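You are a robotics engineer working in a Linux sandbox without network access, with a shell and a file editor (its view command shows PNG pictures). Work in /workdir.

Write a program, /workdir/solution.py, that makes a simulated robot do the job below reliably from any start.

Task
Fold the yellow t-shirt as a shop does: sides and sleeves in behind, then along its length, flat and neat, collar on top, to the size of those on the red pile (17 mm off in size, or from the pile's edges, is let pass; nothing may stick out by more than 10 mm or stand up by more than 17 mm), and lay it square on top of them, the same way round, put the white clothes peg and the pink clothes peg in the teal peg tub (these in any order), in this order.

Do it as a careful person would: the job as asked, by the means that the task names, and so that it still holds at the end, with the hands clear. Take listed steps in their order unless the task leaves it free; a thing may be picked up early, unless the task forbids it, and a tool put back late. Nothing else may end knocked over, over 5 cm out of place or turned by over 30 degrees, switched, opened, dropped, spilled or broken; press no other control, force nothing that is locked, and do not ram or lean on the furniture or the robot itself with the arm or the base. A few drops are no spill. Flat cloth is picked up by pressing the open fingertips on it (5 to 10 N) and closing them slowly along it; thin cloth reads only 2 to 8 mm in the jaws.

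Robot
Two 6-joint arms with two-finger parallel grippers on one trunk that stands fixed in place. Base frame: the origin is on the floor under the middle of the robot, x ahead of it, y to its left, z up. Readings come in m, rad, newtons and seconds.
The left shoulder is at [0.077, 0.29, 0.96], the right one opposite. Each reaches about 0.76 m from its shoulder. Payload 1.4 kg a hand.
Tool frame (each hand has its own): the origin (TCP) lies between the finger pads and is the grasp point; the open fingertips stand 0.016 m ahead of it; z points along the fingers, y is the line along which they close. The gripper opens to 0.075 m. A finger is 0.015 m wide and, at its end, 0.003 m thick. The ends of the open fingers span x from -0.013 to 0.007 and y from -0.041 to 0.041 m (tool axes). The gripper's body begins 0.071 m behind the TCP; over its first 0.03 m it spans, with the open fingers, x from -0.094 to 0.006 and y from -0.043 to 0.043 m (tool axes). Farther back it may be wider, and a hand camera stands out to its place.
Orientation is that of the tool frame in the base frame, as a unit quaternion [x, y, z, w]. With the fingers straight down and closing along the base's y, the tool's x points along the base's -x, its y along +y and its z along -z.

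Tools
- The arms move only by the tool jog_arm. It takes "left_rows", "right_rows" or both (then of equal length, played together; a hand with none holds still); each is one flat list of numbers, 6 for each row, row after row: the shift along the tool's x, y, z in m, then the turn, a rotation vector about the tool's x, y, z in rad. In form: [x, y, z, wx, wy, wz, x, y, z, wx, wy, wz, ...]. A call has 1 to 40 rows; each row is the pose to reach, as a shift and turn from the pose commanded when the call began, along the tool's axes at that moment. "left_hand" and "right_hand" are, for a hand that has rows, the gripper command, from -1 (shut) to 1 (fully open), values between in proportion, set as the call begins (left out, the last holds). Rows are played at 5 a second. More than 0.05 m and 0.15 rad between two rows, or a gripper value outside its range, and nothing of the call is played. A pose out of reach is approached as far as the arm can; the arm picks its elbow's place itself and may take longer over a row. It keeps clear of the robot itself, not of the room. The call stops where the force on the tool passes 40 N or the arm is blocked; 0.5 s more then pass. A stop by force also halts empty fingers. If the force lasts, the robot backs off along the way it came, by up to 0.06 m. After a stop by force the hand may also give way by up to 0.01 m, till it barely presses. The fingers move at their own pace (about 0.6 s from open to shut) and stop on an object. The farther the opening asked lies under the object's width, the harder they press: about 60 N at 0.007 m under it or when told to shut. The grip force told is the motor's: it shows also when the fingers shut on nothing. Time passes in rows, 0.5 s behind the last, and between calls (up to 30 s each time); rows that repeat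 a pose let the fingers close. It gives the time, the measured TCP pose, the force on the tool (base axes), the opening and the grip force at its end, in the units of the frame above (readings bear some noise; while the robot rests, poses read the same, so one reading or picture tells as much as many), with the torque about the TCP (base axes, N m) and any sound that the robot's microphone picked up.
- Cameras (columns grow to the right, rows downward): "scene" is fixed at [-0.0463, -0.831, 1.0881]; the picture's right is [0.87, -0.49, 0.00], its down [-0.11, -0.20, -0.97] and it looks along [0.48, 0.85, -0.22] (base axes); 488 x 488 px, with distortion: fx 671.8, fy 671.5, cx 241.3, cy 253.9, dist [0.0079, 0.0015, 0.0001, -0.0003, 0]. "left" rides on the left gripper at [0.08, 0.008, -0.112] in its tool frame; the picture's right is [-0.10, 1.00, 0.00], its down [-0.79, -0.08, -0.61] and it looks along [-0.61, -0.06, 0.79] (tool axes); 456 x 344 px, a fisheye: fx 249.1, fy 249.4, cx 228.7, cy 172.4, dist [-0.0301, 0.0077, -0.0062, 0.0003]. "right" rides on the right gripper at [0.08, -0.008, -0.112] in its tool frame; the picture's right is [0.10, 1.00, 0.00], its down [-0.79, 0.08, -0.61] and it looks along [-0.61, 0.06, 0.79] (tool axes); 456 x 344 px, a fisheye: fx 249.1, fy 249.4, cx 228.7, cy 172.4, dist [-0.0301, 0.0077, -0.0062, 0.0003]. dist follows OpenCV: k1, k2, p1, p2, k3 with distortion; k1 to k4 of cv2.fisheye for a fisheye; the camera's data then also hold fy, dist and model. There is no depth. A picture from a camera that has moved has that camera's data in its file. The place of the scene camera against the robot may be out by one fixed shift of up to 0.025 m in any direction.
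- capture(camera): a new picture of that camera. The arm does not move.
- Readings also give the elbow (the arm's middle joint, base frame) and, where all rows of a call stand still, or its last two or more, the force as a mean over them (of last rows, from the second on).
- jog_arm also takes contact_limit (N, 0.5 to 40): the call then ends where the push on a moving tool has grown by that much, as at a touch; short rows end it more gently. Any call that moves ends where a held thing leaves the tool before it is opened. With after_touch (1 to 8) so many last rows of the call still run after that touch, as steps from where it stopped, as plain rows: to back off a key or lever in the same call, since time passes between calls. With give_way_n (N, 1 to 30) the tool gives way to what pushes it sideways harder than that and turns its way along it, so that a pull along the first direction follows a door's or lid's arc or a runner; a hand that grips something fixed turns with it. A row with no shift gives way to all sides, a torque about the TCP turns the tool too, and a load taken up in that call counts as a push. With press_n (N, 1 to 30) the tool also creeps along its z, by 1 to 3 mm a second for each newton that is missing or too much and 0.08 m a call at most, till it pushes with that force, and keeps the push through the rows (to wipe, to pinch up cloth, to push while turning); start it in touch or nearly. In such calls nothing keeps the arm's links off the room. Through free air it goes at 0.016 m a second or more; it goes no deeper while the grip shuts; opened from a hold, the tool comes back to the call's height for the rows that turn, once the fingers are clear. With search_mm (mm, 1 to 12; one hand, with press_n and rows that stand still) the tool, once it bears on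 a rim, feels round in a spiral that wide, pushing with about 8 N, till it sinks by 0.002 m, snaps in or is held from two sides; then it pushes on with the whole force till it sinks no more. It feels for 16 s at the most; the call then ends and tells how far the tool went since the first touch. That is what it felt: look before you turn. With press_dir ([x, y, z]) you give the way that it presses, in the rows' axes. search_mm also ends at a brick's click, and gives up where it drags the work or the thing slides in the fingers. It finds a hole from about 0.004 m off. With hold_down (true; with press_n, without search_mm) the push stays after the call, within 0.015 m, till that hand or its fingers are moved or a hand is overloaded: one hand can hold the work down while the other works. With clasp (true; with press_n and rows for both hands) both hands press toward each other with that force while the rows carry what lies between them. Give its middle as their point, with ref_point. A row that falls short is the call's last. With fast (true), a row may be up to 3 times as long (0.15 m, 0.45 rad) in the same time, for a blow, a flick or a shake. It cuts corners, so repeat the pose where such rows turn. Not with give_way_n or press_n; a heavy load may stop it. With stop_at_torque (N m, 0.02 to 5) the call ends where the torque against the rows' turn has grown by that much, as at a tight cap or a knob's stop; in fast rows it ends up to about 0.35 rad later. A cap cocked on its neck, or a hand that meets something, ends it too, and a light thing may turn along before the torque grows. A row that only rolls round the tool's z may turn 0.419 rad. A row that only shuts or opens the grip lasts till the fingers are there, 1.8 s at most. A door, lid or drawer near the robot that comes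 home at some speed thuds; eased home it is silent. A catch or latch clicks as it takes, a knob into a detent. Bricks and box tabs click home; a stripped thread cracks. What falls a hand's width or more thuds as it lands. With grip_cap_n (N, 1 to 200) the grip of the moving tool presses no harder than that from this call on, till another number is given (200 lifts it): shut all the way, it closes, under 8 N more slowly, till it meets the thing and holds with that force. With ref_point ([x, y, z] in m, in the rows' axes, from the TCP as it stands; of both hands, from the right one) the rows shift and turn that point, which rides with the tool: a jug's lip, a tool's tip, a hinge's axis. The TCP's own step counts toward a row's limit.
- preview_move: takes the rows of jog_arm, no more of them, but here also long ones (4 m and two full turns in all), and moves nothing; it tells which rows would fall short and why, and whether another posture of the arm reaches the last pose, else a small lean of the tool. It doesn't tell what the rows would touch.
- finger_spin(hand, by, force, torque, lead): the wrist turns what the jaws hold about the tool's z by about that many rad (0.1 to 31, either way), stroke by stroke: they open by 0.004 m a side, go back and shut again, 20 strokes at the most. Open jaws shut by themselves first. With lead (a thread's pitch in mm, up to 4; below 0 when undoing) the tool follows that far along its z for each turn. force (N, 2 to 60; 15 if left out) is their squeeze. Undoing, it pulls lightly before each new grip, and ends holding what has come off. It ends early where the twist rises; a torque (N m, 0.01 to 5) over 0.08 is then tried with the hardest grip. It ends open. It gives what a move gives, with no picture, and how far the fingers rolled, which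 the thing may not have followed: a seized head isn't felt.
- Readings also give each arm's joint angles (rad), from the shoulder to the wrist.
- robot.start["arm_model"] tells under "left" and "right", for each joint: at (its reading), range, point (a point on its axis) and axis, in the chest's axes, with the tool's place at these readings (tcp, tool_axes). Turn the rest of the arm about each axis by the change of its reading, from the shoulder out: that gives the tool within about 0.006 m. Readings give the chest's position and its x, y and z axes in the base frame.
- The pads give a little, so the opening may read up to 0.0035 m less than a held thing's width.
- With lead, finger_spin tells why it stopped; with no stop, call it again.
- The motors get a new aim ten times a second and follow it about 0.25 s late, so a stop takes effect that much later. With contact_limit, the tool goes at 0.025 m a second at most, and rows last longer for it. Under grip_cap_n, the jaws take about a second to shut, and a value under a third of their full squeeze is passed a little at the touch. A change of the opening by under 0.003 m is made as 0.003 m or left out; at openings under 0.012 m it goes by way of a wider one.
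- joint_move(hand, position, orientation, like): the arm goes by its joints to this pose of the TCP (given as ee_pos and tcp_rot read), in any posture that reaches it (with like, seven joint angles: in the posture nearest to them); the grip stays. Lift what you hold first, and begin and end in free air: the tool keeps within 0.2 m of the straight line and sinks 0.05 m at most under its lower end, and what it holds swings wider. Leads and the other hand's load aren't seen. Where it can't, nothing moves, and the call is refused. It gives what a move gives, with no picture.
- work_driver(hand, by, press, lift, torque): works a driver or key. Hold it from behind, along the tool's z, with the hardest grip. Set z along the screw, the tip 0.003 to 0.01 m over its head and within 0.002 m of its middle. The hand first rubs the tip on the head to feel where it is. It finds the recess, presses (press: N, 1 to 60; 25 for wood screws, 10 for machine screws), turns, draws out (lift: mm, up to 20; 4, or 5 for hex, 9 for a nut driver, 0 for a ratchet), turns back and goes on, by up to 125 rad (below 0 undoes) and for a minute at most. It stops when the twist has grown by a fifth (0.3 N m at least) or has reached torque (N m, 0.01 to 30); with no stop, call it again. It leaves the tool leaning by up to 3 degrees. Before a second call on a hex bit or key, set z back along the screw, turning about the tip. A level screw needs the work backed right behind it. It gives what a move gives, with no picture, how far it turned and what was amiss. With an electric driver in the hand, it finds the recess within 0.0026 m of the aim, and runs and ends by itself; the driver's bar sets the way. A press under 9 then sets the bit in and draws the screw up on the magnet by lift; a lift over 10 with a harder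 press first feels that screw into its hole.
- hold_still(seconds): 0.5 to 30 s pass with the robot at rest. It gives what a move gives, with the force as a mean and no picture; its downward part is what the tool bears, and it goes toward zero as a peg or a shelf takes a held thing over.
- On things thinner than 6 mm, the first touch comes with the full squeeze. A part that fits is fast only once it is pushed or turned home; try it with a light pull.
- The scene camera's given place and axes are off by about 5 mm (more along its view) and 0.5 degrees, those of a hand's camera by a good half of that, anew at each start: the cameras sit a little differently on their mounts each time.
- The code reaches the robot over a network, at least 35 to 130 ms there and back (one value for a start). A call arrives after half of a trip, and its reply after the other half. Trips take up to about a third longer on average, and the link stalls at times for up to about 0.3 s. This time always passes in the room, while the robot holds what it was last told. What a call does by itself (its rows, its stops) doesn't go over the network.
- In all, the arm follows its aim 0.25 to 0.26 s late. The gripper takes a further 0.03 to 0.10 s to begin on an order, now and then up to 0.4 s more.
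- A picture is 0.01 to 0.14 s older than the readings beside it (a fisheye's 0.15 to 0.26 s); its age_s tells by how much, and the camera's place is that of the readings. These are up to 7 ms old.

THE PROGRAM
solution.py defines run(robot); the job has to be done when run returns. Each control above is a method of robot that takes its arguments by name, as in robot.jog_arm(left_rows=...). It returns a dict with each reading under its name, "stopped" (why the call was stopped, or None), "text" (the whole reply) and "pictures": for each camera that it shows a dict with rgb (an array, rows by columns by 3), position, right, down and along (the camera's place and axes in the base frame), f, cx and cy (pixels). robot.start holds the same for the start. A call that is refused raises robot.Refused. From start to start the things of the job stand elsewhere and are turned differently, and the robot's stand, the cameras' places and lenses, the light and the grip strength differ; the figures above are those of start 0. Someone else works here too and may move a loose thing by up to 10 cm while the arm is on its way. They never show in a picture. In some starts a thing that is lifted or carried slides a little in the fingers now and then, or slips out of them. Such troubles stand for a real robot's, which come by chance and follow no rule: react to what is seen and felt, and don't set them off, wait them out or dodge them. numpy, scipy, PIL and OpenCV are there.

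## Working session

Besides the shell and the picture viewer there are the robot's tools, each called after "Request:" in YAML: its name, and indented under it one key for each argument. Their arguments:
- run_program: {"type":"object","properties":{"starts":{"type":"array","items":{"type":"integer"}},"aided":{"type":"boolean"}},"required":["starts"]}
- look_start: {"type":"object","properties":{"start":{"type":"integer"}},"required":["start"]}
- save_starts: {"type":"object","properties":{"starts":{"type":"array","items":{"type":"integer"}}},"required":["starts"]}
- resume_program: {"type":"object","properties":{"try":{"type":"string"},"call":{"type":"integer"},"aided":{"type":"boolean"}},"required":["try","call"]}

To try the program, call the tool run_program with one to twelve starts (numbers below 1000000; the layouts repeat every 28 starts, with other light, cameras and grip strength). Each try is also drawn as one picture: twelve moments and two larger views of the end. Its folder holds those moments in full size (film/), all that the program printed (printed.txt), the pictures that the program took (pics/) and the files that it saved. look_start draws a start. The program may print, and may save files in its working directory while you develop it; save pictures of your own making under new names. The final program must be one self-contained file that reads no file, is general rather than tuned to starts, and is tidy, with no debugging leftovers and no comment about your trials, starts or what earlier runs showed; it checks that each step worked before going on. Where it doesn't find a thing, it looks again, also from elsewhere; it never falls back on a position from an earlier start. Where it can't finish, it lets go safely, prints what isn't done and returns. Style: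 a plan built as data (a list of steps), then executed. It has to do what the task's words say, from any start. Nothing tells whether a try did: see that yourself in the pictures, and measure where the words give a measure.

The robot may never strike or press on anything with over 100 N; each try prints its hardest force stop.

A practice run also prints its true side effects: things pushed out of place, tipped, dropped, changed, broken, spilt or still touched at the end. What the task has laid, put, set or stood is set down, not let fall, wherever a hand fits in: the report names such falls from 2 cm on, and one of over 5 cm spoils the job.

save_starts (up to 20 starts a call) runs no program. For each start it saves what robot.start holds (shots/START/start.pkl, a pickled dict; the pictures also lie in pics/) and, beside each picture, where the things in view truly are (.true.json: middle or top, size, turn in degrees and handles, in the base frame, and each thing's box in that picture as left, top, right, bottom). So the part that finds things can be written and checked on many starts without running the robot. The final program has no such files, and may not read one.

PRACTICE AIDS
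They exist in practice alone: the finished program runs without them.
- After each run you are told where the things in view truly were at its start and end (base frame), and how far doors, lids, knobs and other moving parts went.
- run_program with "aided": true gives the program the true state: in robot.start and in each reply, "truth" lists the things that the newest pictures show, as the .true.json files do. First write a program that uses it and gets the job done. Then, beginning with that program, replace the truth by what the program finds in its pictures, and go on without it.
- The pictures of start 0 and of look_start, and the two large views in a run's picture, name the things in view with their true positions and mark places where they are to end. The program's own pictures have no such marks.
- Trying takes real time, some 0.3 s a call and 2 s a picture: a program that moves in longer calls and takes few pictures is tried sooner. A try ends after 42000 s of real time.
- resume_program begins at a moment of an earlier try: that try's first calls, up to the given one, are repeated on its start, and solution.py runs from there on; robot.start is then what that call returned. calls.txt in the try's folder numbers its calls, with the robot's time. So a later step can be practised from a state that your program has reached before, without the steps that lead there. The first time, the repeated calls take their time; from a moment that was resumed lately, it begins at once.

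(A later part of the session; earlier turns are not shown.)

View /workdir/pics/tmp.png

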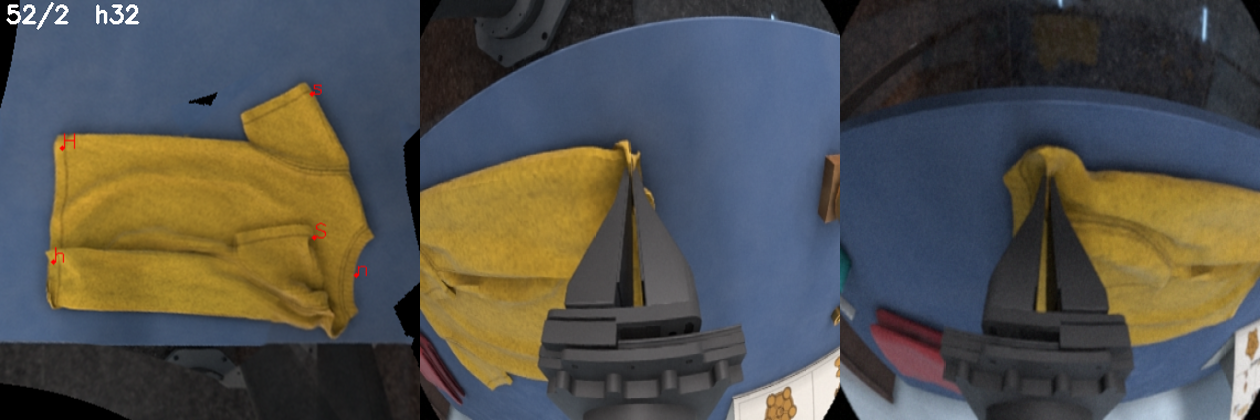

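```bash
cd /workdir && wc -l src/*.py dev/*.py && cat src/a_geometry.py src/c_motion.py
```

```text
   219 src/a_geometry.py
   140 src/b_camera.py
   174 src/c_motion.py
   188 src/d_survey.py
   168 src/e_planner.py
   126 src/f_shapes.py
   113 src/g_scene.py
    97 src/h_hands.py
    77 src/i_sight.py
   145 src/j_spread.py
   120 src/k_fold.py
    72 src/l_stack.py
   102 src/m_pegs.py
    52 src/y_plan.py
    80 dev/ba.py
    30 dev/ba2.py
    28 dev/cam.py
    37 dev/dry.py
    23 dev/e1.py
    13 dev/e2.py
    17 dev/e3.py
     4 dev/e4.py
     8 dev/ed.py
    68 dev/feat.py
    23 dev/hooks.py
    27 dev/kin.py
     9 dev/lay.py
    40 dev/mock.py
     3 dev/mock2.py
    35 dev/off.py
    26 dev/oldhands.py
    18 dev/res.py
     8 dev/rows.py
     7 dev/sheet.py
    19 dev/spyon.py
    52 dev/spyshirt.py
    15 dev/stiff.py
    13 dev/summ.py
    21 dev/x1.py
    16 dev/x10.py
    21 dev/x11.py
    14 dev/x12.py
    22 dev/x13.py
    10 dev/x14.py
     9 dev/x15.py
    15 dev/x16.py
    14 dev/x17.py
    14 dev/x18.py
    20 dev/x2.py
    12 dev/x3.py
     9 dev/x4.py
    21 dev/x5.py
     7 dev/x6.py
    12 dev/x7.py
    14 dev/x8.py
    13 dev/x9.py
    89 dev/xlib.py
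  2749 total
"""Spreads, folds and stacks a t-shirt, then puts two clothes pegs into their tub."""

import copy
import itertools

import cv2
import numpy as np
from scipy import ndimage
from scipy.linalg import solveh_banded
from scipy.spatial import cKDTree
from scipy.spatial.transform import Rotation

cv2.setNumThreads(1)


class Trouble(Exception):
    """A step could not be done."""


# ---------------------------------------------------------------- geometry

TABLE = 0.74
UP = np.array([0.0, 0.0, 1.0])


def rot_x(a):
    c, s = np.cos(a), np.sin(a)
    return np.array([[1, 0, 0], [0, c, -s], [0, s, c]])


def rot_y(a):
    c, s = np.cos(a), np.sin(a)
    return np.array([[c, 0, s], [0, 1, 0], [-s, 0, c]])


def rot_z(a):
    c, s = np.cos(a), np.sin(a)
    return np.array([[c, -s, 0], [s, c, 0], [0, 0, 1]])


def rot_of(vector):
    return cv2.Rodrigues(np.asarray(vector, float))[0]


def turn_of(matrix):
    return Rotation.from_matrix(matrix).as_rotvec()


def norm(v):
    return np.linalg.norm(v, axis=-1)


def unit(v):
    v = np.asarray(v, float)
    return v / (norm(v)[..., None] + 1e-12)


def heading(angle):
    return np.array([np.cos(angle), np.sin(angle)])


def angle_of(v):
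    return np.arctan2(v[1], v[0])


def left_of(v):
    return np.array([-v[1], v[0]])


def wrap(angle, period=2 * np.pi):
    return (angle + period / 2) % period - period / 2


def above(xy, height):
    return np.array([xy[0], xy[1], TABLE + height])


def disc(centre, radius):
    """Places spread evenly over a disc."""
    index = np.arange(80) + 0.5
    return centre + (heading(2.4 * index) * radius * np.sqrt(index / 80)).T


def on_plane(xy, height):
    xy = np.asarray(xy, float)
    return np.concatenate([xy, np.full(xy.shape[:-1] + (1,), TABLE + height)], -1)


# ---------------------------------------------------------------- kinematics
# Poses are those of the point between the fingertips.

BASES = {"left": np.array([0.06, 0.3, 0.96]), "right": np.array([0.06, -0.3, 0.96])}
SHOULDER, UPPER_ARM, FOREARM, FOREARM_BEND, WRIST = 0.02, 0.264, 0.2522, -0.2401, 0.074
TIP_AHEAD = 0.016
TIP = np.array([0.044, 0.0, 0.1663 + TIP_AHEAD])
JOINT_LOW = np.array([-2.4, -1.0, 0.45, -1.49, -1.45, -2.0])
JOINT_HIGH = np.array([2.4, 2.0, 2.95, 1.49, 1.45, 2.0])
JOINT_LAG = np.array([0.004, 0.011, 0.010, 0.008, 0.008, 0.007])
JOINT_STIFFNESS = np.array([80.0, 80.0, 80.0, 10.0, 10.0, 10.0])
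LINK_MASSES = np.array([1.2, 0.9, 0.45, 0.35, 0.7])
JAW_OPEN = 0.075


def skeleton(base, q):
    """Points on the six joint axes, the axes, and the tool's orientation."""
    swing = rot_z(q[0])
    pitch = q[1] + q[2] + q[3]
    points = [base, base + SHOULDER * swing[:, 0]]
    for length, a in ((UPPER_ARM, q[1]), (FOREARM, q[1] + q[2] + FOREARM_BEND), (WRIST, pitch), (0, 0)):
        points.append(points[-1] + length * (np.sin(a) * swing[:, 0] + np.cos(a) * UP))
    wrist = swing @ rot_y(pitch)
    tool = wrist @ rot_x(q[4]) @ rot_z(q[5])
    return np.array(points), np.array([UP, *[swing[:, 1]] * 3, wrist[:, 0], tool[:, 2]]), tool


def forward(base, q):
    points, _, tool = skeleton(base, q)
    return points[5] + tool @ TIP, tool


def inverse(base, p, tool):
    """Joint angles for a pose; the elbow is straight where it is out of reach."""
    wrist = p - tool @ TIP - base
    swing = np.arctan2(wrist[1], wrist[0])
    m = rot_z(-swing) @ tool
    pitch = np.arctan2(m[0, 2], m[2, 2]) % (2 * np.pi)
    x = np.hypot(wrist[0], wrist[1]) - SHOULDER - WRIST * np.sin(pitch)
    z = wrist[2] - WRIST * np.cos(pitch)
    elbow = np.arccos(np.clip((x * x + z * z - UPPER_ARM**2 - FOREARM**2) / (2 * UPPER_ARM * FOREARM), -1, 1))
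    lift = np.arctan2(x, z) - np.arctan2(FOREARM * np.sin(elbow), UPPER_ARM + FOREARM * np.cos(elbow))
    elbow -= FOREARM_BEND
    return np.array([swing, lift, elbow, pitch - lift - elbow,
                     np.arcsin(np.clip(-m[1, 2], -1, 1)), np.arctan2(m[1, 0], m[1, 1])])


def gravity_load(points, axes, tool):
    centres = np.array([(points[1] + points[2]) / 2, (points[2] + points[3]) / 2, points[4] + 0.03 * axes[4],
                        points[4], points[4] + 0.08 * tool[:, 2]])
    load = np.zeros(6)
    for j in range(1, 5):
        lever = LINK_MASSES[j - 1:] @ (centres[j - 1:] - points[j])
        load[j] = 9.81 * (lever[0] * axes[j][1] - lever[1] * axes[j][0])
    return load


def tool_frame(facing, lean=0.0, roll=0.0):
    """Fingers down, leaning by `lean` toward the direction `facing`; unrolled, they close across it."""
    return rot_z(facing) @ rot_y(np.pi - lean) @ rot_z(roll)


class Arm:
    """One arm: its calibration, and where it has been told to go."""

    # joint offsets, camera shift, camera turn, sag, backlash, base shift
    ERROR_SPREAD = np.r_[[0.02] * 3, [0.05] * 3, [0.004] * 3, [0.006] * 3, [0.002] * 4, [0.002] * 6, [0.004] * 3]

    def __init__(self, side, start):
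        self.side = side
        self.sign = 1 if side == "left" else -1
        self.base = BASES[side]
        self.error = np.zeros(len(self.ERROR_SPREAD))
        self.way = np.zeros(6)
        self.jaw = JAW_OPEN
        self.in_step = False
        self.update(start)
        self.aim = self.read.copy()
        self.command = self.read.copy()
        picture = start["pictures"][side]
        p, tool = forward(self.base, self.read)
        self.lens = Lens(picture)
        self.mount = tool.T @ (np.array(picture["position"]) - p), tool.T @ camera_axes(picture)

    def update(self, reply):
        j = reply[self.side + "_joint angles"]
        s = -self.sign
        self.read = np.array([s * j[0], j[1], j[3], j[4], s * (j[5] - np.pi / 2), s * j[6]])
        self.width = reply[self.side + "_grip_width"]

    def joint_error(self, q):
        sag = np.r_[0, self.error[12:16], 0]
        return self.error[:6] + sag * gravity_load(*skeleton(self.base, q))

    def pose_at(self, q, way=0.0):
        """The true pose that goes with the readings q."""
        return forward(self.base + self.error[22:25], q + self.joint_error(q) + self.error[16:22] * way)

    def pose(self):
        return self.pose_at(self.read, self.way)

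    def aimed_pose(self):
        return self.pose_at(self.aim)

    def joints_for(self, p, tool):
        q = inverse(self.base + self.error[22:25], p, tool)
        return q - self.joint_error(q)

    def camera_at(self, q, way=0.0):
        p, tool = self.pose_at(q, way)
        return p + tool @ (self.mount[0] + self.error[6:9]), tool @ rot_of(self.error[9:12]) @ self.mount[1]

    def bearing(self, p):
        return angle_of((np.asarray(p)[..., :2] - self.base[:2]).T)

    def distance(self, p):
        return norm(np.asarray(p)[..., :2] - self.base[:2])

    def spare_reach(self, places, height):
        """Roughly how much farther the fingertips could go."""
        return 0.77 - np.hypot(self.distance(places) - SHOULDER, (TABLE + height - self.base[2]) * 1.1)

    def spare_pinch(self, places, closing, twist):
        """The same with both fingertips on the table, closing within `twist` of a direction."""
        askew = abs(wrap(closing - self.bearing(places) - np.pi / 2, np.pi))
        return 0.52 + 0.13 * np.cos(np.maximum(askew - twist, 0)) - self.distance(places)

    def rest_joints(self):
        return np.array([0.65 * self.sign, -0.3, 1.5, 1.4, 0.0, 0.0])


# ---------------------------------------------------------------- motion

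class Rig:
    """Moves both arms in the base frame, making up for their calibration and friction."""

    def __init__(self, robot):
        self.robot = robot
        self.left, self.right = Arm("left", robot.start), Arm("right", robot.start)
        self.arms = [self.left, self.right]
        self.outlooks = {arm: self.make_outlooks(arm) for arm in self.arms}

    def other(self, arm):
        return self.right if arm is self.left else self.left

    def note(self, reply):
        for arm in self.arms:
            arm.update(reply)

    def get_in_step(self, arm, q):
        """An absolute move, after which the commanded pose is known."""
        p, tool = forward(arm.base, q)
        reply = self.robot.joint_move(hand=arm.side, position=(p - TIP_AHEAD * tool[:, 2]).tolist(),
                                      orientation=Rotation.from_matrix(tool).as_quat().tolist())
        arm.way = np.sign(q - arm.read)
        self.note(reply)
        arm.aim, arm.command, arm.in_step = q.copy(), q.copy(), True

    def recover(self, arm):
        """After a call that broke off: up into free air and back in step."""
        p, tool = forward(arm.base, arm.read)
        away = 0.04 * UP * (p[2] < TABLE + 0.12) + 0.02 * unit(forward(arm.base, arm.rest_joints())[0] - p)
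        self.note(self.robot.jog_arm(**{arm.side + "_rows": [float(x) for share in (0.7, 1.4)
                                                             for x in (*(share * tool.T @ away), 0, 0, 0)]}))
        for q in (np.clip(arm.read, JOINT_LOW + 0.05, JOINT_HIGH - 0.05), arm.rest_joints()):
            try:
                return self.get_in_step(arm, q)
            except self.robot.Refused:
                continue
        raise Trouble(f"the {arm.side} arm is stuck")

    @staticmethod
    def commands(arm, track, pushes):
        """Joint commands that lead the track by the friction and press down with the given forces."""
        way, last, out = arm.way, arm.aim, []
        for q, push in zip(track, pushes):
            way = np.clip(way + (q - last) / 0.004, -1, 1)
            points, axes, tool = skeleton(arm.base, q)
            torque = np.cross(axes, points[5] + tool @ TIP - points) @ (-push * UP)
            out.append(q + JOINT_LAG * way + torque / JOINT_STIFFNESS)
            last = q
        return np.clip(out, JOINT_LOW - [0, 0, 0.08, 0.03, 0.03, 0.04], JOINT_HIGH + 0.035), way

    def play(self, tracks, jaws=None, push=0.0, settle=0):
        """Plays joint tracks of equal length; False if the robot broke them off."""
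        count = len(next(iter(tracks.values())))
        plans, ways = {}, {}
        for arm, track in tracks.items():
            commands, ways[arm] = self.commands(arm, track, np.broadcast_to(push, count))
            plans[arm] = [arm.command, *commands, *[commands[-1]] * settle]
        longest, i = 0.0, 1
        while i < len(plans[arm]):
            size = max(self.row_size(a, plan[i - 1], plan[i]) for a, plan in plans.items())
            if size > 2.9:
                for plan in plans.values():
                    plan.insert(i, (plan[i - 1] + plan[i]) / 2)
            else:
                longest, i = max(longest, size), i + 1
        for first in range(1, i, 40):
            call = {"fast": True} if longest > 0.98 else {}
            for arm, plan in plans.items():
                call[arm.side + "_rows"] = self.rows(arm, plan[first - 1], plan[first:first + 40])
                if jaws and arm in jaws:
                    arm.jaw = jaws[arm]
                    call[arm.side + "_hand"] = float(np.clip(2 * arm.jaw / JAW_OPEN - 1, -1, 1))
            reply = self.robot.jog_arm(**call)
            self.note(reply)
            if reply["stopped"] or "out of reach" in reply["text"]:
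                for arm in plans:
                    arm.aim, arm.command, arm.in_step = arm.read.copy(), arm.read.copy(), False
                return False
        for arm, plan in plans.items():
            arm.aim, arm.command, arm.way = np.array(tracks[arm][-1]), plan[-1], ways[arm]
        return True

    @staticmethod
    def rows(arm, origin, commands):
        p0, tool0 = forward(arm.base, origin)
        rows = []
        for q in commands:
            p, tool = forward(arm.base, q)
            rows += [*(tool0.T @ (p - p0 - TIP_AHEAD * (tool[:, 2] - tool0[:, 2]))), *turn_of(tool0.T @ tool)]
        return [float(x) for x in rows]

    def row_size(self, arm, q0, q1):
        row = self.rows(arm, q0, [q1])
        return max(norm(row[:3]) / 0.05, norm(row[3:]) / 0.15)

    def swing(self, goals, jaws=None, settle=0, floor=0.1):
        """Moves by the joints through free air, keeping the fingertips `floor` above the table on the way."""
        count = int(max(np.ceil(abs((q - arm.aim) * [1, 1, 1, 0.7, 0.7, 0.6]).max() / 0.2) for arm, q in goals.items()))
        count = max(count, 1)
        tracks = {}
        for arm, goal in goals.items():
            tracks[arm] = [arm.aim + (goal - arm.aim) * i / count for i in range(1, count + 1)]
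            for q in tracks[arm][:-1]:
                while forward(arm.base, q)[0][2] < TABLE + floor and q[1] > -0.9:
                    q[1] -= 0.03
        if not self.play(tracks, jaws, settle=settle):
            for arm in goals:
                self.recover(arm)

    def grip(self, jaws, rows=3, push=0.0):
        return self.play({arm: [arm.aim] * rows for arm in jaws}, jaws, push)

    def rest(self, *arms):
        goals = {arm: arm.rest_joints() for arm in arms if abs(arm.rest_joints() - arm.aim).max() > 0.02}
        if goals:
            self.swing(goals)

    def snap(self, arm):
        return View(arm, np.array(self.robot.capture(camera=arm.side)["pictures"][arm.side]["rgb"]))

    def view_from(self, arm, q):
        self.swing({arm: q}, {arm: 0.0}, settle=2)
        if arm.width > 0.004:
            self.grip({arm: 0.0}, 2)
        return self.snap(arm)

    @staticmethod
    def make_outlooks(arm):
        """Postures well above the table to look from, with the camera's place and axes in each."""
        postures = np.random.default_rng(1).uniform([-1.2, -0.5, 0.5, 0.3, -0.8, -1.8], [1.2, 1.3, 2.0, 1.48, 0.8, 1.8],
                                                    (7000, 6))
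        kept = []
        for q in postures:
            p, tool = forward(arm.base, q)
            if p[2] > TABLE + 0.17 and 0.22 < p[0] < 0.7 and tool[2, 2] < -0.5 and -0.1 < p[1] * arm.sign < 0.48:
                kept.append((q, p + tool @ arm.mount[0], tool @ arm.mount[1]))
        return [np.array(column) for column in zip(*kept)]

    def outlook_quality(self, arm, points):
        """For each outlook and point, how sharply and how squarely the point is seen."""
        _, places, axes = self.outlooks[arm]
        offsets = points - places[:, None]
        at = np.clip(arm.lens.pixels(offsets @ axes), 0, [455, 343]).astype(int)
        clear = ndimage.binary_erosion(clear_pixels(arm.side, True), iterations=6)
        return clear[at[..., 1], at[..., 0]] * abs(offsets[..., 2])**3 / norm(offsets)**4

    def look_at(self, arm, places, count):
        """`count` views that together show these places on the table best."""
        self.rest(self.other(arm))
        quality = self.outlook_quality(arm, on_plane(places, 0.0))
        chosen = []
        for _ in range(3 * count):
            chosen = chosen[1:] if len(chosen) == count else chosen
            had = quality[chosen].max(0) if chosen else 0.0
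            chosen.append(np.log(np.maximum(quality, had) + 0.05).sum(1).argmax())
        postures = sorted(self.outlooks[arm][0][chosen], key=lambda q: abs(q - arm.aim).max())
        return [self.view_from(arm, np.clip(q - arm.joint_error(q), JOINT_LOW, JOINT_HIGH)) for q in postures]

    def look_round(self, arm, places, count):
        """Views of these places from `count` different sides, taken as they are asked for."""
        self.rest(self.other(arm))
        postures, cameras, _ = self.outlooks[arm]
        merit = np.log(self.outlook_quality(arm, on_plane(places, 0.02)) + 0.05).sum(1)
        for _ in range(count):
            best = merit.argmax()
            merit[norm(cameras - cameras[best]) < 0.09] = -np.inf
            yield self.view_from(arm, np.clip(postures[best] - arm.joint_error(postures[best]), JOINT_LOW, JOINT_HIGH))

    def by_distance(self, place):
        return sorted(self.arms, key=lambda arm: arm.distance(place))
```

```bash
cd /workdir && cat src/e_planner.py src/h_hands.py
```

```text
# ---------------------------------------------------------------- planning the arms' postures

BALLS = np.array([0.02, 0.03, 0.03, 0.05, 0.038, 0.027, 0.016, 0.048, 0.046, 0.06, 0.048, 0.045, 0.05])
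TRANSIT_ROWS, HOVER_HEIGHTS = 6, (0.085, 0.05, 0.025, 0.01)
PINCH_ROW = TRANSIT_ROWS + len(HOVER_HEIGHTS)
HOLD_ROW = PINCH_ROW + 1


def bodies(base, q):
    """For many postures at once: the fingertips, the tool's y and z axes, and the centres of the arm's BALLS."""
    swing, lift, bend, tilt, yaw, roll = np.moveaxis(q[..., None], -2, 0)
    out = np.concatenate([np.cos(swing), np.sin(swing), 0 * swing], -1)
    side = out[..., [1, 0, 2]] * [-1, 1, 0]

    def ray(angle):
        return np.sin(angle) * out + np.cos(angle) * UP

    elbow = base + SHOULDER * out + UPPER_ARM * ray(lift)
    knuckle = elbow + FOREARM * ray(lift + bend + FOREARM_BEND)
    back, ahead, under = -ray(lift + bend), ray(lift + bend + tilt), ray(lift + bend + tilt + np.pi / 2)
    wrist = knuckle + WRIST * ahead
    across, z = np.cos(yaw) * side + np.sin(yaw) * ahead, np.cos(yaw) * ahead - np.sin(yaw) * side
    x, y = np.cos(roll) * under + np.sin(roll) * across, np.cos(roll) * across - np.sin(roll) * under
    tip = wrist + TIP[0] * x + TIP[2] * z
    roots = tip - 0.03 * x - 0.07 * z
    return tip, y, z, np.stack([
        tip - 0.008 * x - 0.035 * z, roots + 0.033 * y, roots - 0.033 * y, wrist + 0.082 * z, wrist + 0.04 * z,
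        tip + 0.08 * x - 0.13 * z, tip + 0.035 * x - 0.13 * z, wrist, wrist - 0.045 * under, knuckle,
        knuckle + 0.08 * back, knuckle + 0.16 * back, knuckle + 0.24 * back], -2)


class Block:
    """An upright box that the arms keep clear of."""

    def __init__(self, centre, turn, half, top):
        self.centre, self.turn, self.half, self.top = np.asarray(centre, float), turn, np.asarray(half, float), top

    def beyond(self, places):
        return abs((np.asarray(places)[..., :2] - self.centre) @ rot_z(self.turn)[:2, :2]) - self.half

    def gap(self, places):
        """Signed distance of places (x, y) or points (x, y, z)."""
        over = self.beyond(places)
        if np.shape(places)[-1] == 3:
            over = np.concatenate([over, places[..., 2:] - self.top], -1)
        return norm(np.maximum(over, 0)) + np.minimum(over.max(-1), 0)


TRUNK = [Block((0.0, 0.0), 0.0, (0.158, 0.445), 0.897), Block((0.0, 0.0), 0.0, (0.03, 0.03), 2.0)]


class Way:
    """Where a hand's fingertips are to be row by row, the direction in which they close, and their lean that way.

    `twist` and `tilt` say by what angle the closing and the pointing may comfortably be off.
    """

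    def __init__(self, places, closing=0.0, twist=9.0, lean=0.0, tilt=0.8):
        self.places = np.array(places, float)
        self.closing, self.twist, self.lean, self.tilt = (np.broadcast_to(v, len(self.places)).astype(float)
                                                          for v in (closing, twist, lean, tilt))
        self.pointing = np.c_[(heading(self.closing) * np.sin(self.lean)).T, -np.cos(self.lean)]

    def with_approach(self, scoop):
        first = np.r_[np.zeros(HOLD_ROW, int), :len(self.places)]
        way = Way(*(v[first] for v in (self.places, self.closing, self.twist, self.lean, self.tilt)))
        way.places[:PINCH_ROW, 2] += np.r_[[0.15] * TRANSIT_ROWS, HOVER_HEIGHTS]
        way.places[:HOLD_ROW, :2] -= scoop * heading(self.closing[0])
        way.twist[:TRANSIT_ROWS] = way.tilt[:TRANSIT_ROWS] = 9.0
        return way


class Course:
    """Joint tracks along the hands' ways that keep within the joints' ranges and clear of everything.

    With `pinch`, they begin with an approach that sets both fingertips level, `scoop` short of each way's first place.
    """

    def __init__(self, ways, blocks, pinch, scoop=0.0):
        self.arms, self.blocks, self.pinch = list(ways), blocks, pinch
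        self.ways = [way.with_approach(scoop) if pinch else way for way in ways.values()]
        self.length, self.row = len(self.ways[0].places), HOLD_ROW * pinch
        rows = np.arange(self.length)[:, None]
        self.bound = (rows >= TRANSIT_ROWS) | (not pinch)
        self.touch = (rows == PINCH_ROW) & pinch
        self.start = np.concatenate([arm.aim + arm.joint_error(arm.aim) for arm in self.arms])
        guesses = itertools.product(*(self.guesses(arm, way) for arm, way in zip(self.arms, self.ways)))
        rough = min((self.improve(np.hstack(guess), 7) for guess in guesses), key=lambda result: result[0])
        self.cost, q = self.improve(rough[1], 25)
        self.fault = abs(self.strains(q)[0]).max()
        self.sound = self.fault < 5
        self.tracks = {arm: np.array([row - arm.joint_error(row) for row in q[:, 6 * i:6 * i + 6]])
                       for i, arm in enumerate(self.arms)}

    def part(self, rows):
        return {arm: track[rows] for arm, track in self.tracks.items()}

    def guesses(self, arm, way):
        bearings = np.unwrap([arm.bearing(p) for p in way.places])
        rolls = np.unwrap(bearings + np.pi / 2 - way.closing, period=np.pi) * (way.twist.min() < 3)
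        wanted = (rolls.max() + rolls.min()) / 2 if self.pinch else rolls[0] - arm.aim[5]
        rolls -= np.pi * np.round(wanted / np.pi)
        other = rolls - np.pi * np.sign(rolls.mean() + 1e-9)
        leans = np.clip((arm.distance(way.places) - 0.42) * 3, 0, 1.3) + 3 * np.maximum(way.places[:, 2] - 0.95, 0)
        for option in [rolls] + [other] * bool(self.pinch and abs(other).max() < 2.4):
            q = np.array([inverse(arm.base, p, tool_frame(bearing, min(lean, 1.7), roll))
                          for p, bearing, lean, roll in zip(way.places, bearings, leans, np.clip(option, -1.9, 1.9))])
            if self.pinch:
                q[:TRANSIT_ROWS] = np.linspace(arm.aim, q[0], TRANSIT_ROWS + 1)[1:]
            yield np.clip(q, JOINT_LOW + 0.1, JOINT_HIGH)

    def strains(self, q):
        """What must hold and what is only wished for, each scaled so that 1 is slight."""
        musts, wishes, balls = [], [], []
        for i, (arm, way) in enumerate(zip(self.arms, self.ways)):
            joints = q[..., 6 * i:6 * i + 6]
            read = joints - arm.error[:6]
            tip, y, z, centres = bodies(arm.base + arm.error[22:25], joints)
            balls.append(np.stack([centres, bodies(arm.base, read)[3]]))
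            hand = balls[-1][..., 1:10, :]
            gaps = [block.gap(hand[0]) for block in self.blocks] + [block.gap(hand[1]) for block in TRUNK]
            gaps = np.min(gaps + [hand[0][..., 2] - TABLE + 0.01, norm(hand[1] - arm.base) - 0.07], 0) - BALLS[1:10]
            musts += [(tip - way.places) * self.bound / 0.001, np.maximum(0.012 - gaps, 0) / 0.002,
                      np.maximum(TABLE + 0.1 - tip[..., 2:], 0) * ~self.bound / 0.005,
                      (read - np.clip(read, JOINT_LOW, JOINT_HIGH)) / 0.005, y[..., 2:] * self.touch / 0.015,
                      np.maximum(z[..., 2:] + 0.69, 0) * self.touch / 0.01,
                      np.maximum(0.85 - read[..., 2:3], 0) * self.touch / 0.06]
            astray = y[..., 0] * np.sin(way.closing) - y[..., 1] * np.cos(way.closing)
            wishes += [np.stack([astray, 0.7 * (y * way.pointing).sum(-1)], -1) / way.twist[:, None],
                       (z - way.pointing) / way.tilt[:, None], np.maximum(1.2 - read[..., 2:3], 0) / 0.35]
        if len(balls) == 2:
            gaps = norm(balls[0][..., None, :] - balls[1][..., None, :, :]) - BALLS - BALLS[:, None]
            musts.append(np.maximum(0.024 - gaps.min((0, -1)), 0) / 0.003)
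        return np.concatenate(musts, -1), np.concatenate(wishes, -1)

    def improve(self, q, rounds):
        """Damped Gauss-Newton on the strains and on the tracks' roughness."""
        count, width = q.shape
        stiffness, damping = 0.2**-2, 30.0

        def cost_of(track):
            steps = np.diff(track, axis=0, prepend=self.start[None])
            return sum((part**2).sum() for part in self.strains(track)) + stiffness * (steps**2).sum()

        cost = cost_of(q)
        for _ in range(rounds):
            strain = np.concatenate(self.strains(q + 1e-5 * np.eye(width + 1, width, -1)[:, None]), -1)
            change = ((strain[1:] - strain[0]) * 1e5).transpose(1, 0, 2)
            steps = np.diff(q, axis=0, prepend=self.start[None], append=q[-1:])
            slope = (change @ strain[0][..., None])[..., 0] - stiffness * np.diff(steps, axis=0)
            squares, bands = change @ change.transpose(0, 2, 1), np.zeros((width + 1, count, width))
            for k in range(width):
                bands[k, :, :width - k] = np.diagonal(squares, k, 1, 2)
            bands[width] = -stiffness
            diagonal = bands[0] + stiffness * np.r_[[2] * (count - 1), 1][:, None]
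            for _ in range(6):
                bands[0] = diagonal + damping
                trial = q - solveh_banded(bands.reshape(width + 1, -1), slope.ravel(), lower=True).reshape(q.shape)
                gain = cost - cost_of(trial)
                damping *= 0.4 if gain > 0 else 8
                if gain > 0:
                    q, cost = trial, cost - gain
                    break
            if gain < 0.02:
                break
        return cost, q


# ---------------------------------------------------------------- taking hold and letting go

HOLDS_CLOTH, SCOOP = 0.0008, 0.018


def worry(margin, scale=0.02):
    """A cost that is 1 with no margin left and fades as the margin grows."""
    return np.logaddexp(0, -margin / scale)**2 / np.log(2)**2


def station(place, height, closing, twist, lean=0.0, tilt=0.8):
    return (*place, height, closing, twist, lean, tilt)


def ways_through(stations, step):
    """Ways through stations (x, y, height, closing, twist, lean, tilt); all hands pass their n-th station together."""
    stations = {arm: np.array(rows, float) for arm, rows in stations.items()}
    lengths = np.max([norm(np.diff(rows * [1, 1, 1, 0.06, 0, 0.08, 0], axis=0)) for rows in stations.values()], 0)
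    along = np.r_[0, np.cumsum((lengths + 1e-6) / step)]
    marks = np.linspace(0, along[-1], int(np.ceil(along[-1])) + 1)
    ways = {}
    for arm, rows in stations.items():
        x, y, height, closing, twist, lean, tilt = (np.interp(marks, along, column) for column in rows.T)
        ways[arm] = Way(np.c_[x, y, TABLE + height], closing, twist, lean, tilt)
    return ways


class Hands:
    """Pinches, carries and lets go."""

    def __init__(self, rig, scene):
        self.rig, self.scene = rig, scene

    def plan(self, options, scoop=SCOOP, but=None):
        """The course for the first of these sets of ways that the arms can follow, or None."""
        for ways in options:
            course = Course(ways, self.scene.blocks(but), True, scoop)
            if course.sound:
                return course
        return None

    def pinch(self, course, least=HOLDS_CLOTH, opening=2 * SCOOP, force=7.0):
        """Sets the open fingertips down, presses and shuts them; True if each hand then holds `least` or more."""
        rig, arms = self.rig, course.arms
        rig.rest(*(arm for arm in rig.arms if arm not in arms))
        descent = np.r_[TRANSIT_ROWS + 1:PINCH_ROW + 1, PINCH_ROW, PINCH_ROW]
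        pushes = force * np.r_[np.zeros(len(descent) - 2), 0.4, 1.0]
        halfway = {arm: [track.mean(0)] for arm, track in course.part([PINCH_ROW, HOLD_ROW]).items()}
        if (rig.play(course.part(np.r_[:TRANSIT_ROWS + 1]), dict.fromkeys(arms, opening))
                and rig.play(course.part(descent), push=pushes)
                and rig.play(halfway, dict.fromkeys(arms, opening / 2), force)
                and rig.play(course.part([HOLD_ROW] * 2), dict.fromkeys(arms, 0.0), force)
                and min(arm.width for arm in arms) >= least):
            return True
        self.let_go(arms, opening)
        return False

    def advance(self, course, row):
        """Plays the course forward or backward to this row; False if the robot broke off."""
        rows = np.linspace(course.row, row, abs(row - course.row) + 1).round().astype(int)
        arrived = len(rows) == 1 or self.rig.play(course.part(rows[1:]))
        off = sum(norm(track - arm.read) for arm, track in course.part(rows).items())
        course.row = row if arrived else rows[off.argmin()]
        return arrived

    def follow(self, course, row=-1):
        """Goes on along the course as long as all hands hold; True if they still do at this row."""
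        for _ in range(3):
            arrived = self.advance(course, row % course.length)
            if min(arm.width for arm in course.arms) < HOLDS_CLOTH:
                break
            if arrived:
                return True
        return False

    def set_down(self, course, row, opening):
        """Takes whatever is still held to a row at which the course is low, and lets go there."""
        any(self.advance(course, row % course.length) for _ in range(3))
        self.let_go(course.arms, opening)

    def go(self, ways, jaws=None):
        return self.rig.play(Course(ways, self.scene.blocks(*PEGS), False).tracks, jaws)

    def let_go(self, arms, opening):
        """Opens the fingers and draws them back along themselves and up."""
        ways = {}
        for arm in arms:
            p, tool = arm.aimed_pose()
            back, rise = [0, 0, 0.006, 0.02, 0.04, 0.05], [0, 0, 0, 0.002, 0.015, 0.06]
            ways[arm] = Way(p - np.outer(back, tool[:, 2]) + np.outer(rise, UP), angle_of(tool[:, 1]), 0.2,
                            np.arcsin(tool[2, 1]))
        self.go(ways, dict.fromkeys(arms, opening))
        for arm in arms:
            if not arm.in_step:
                self.rig.recover(arm)
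```

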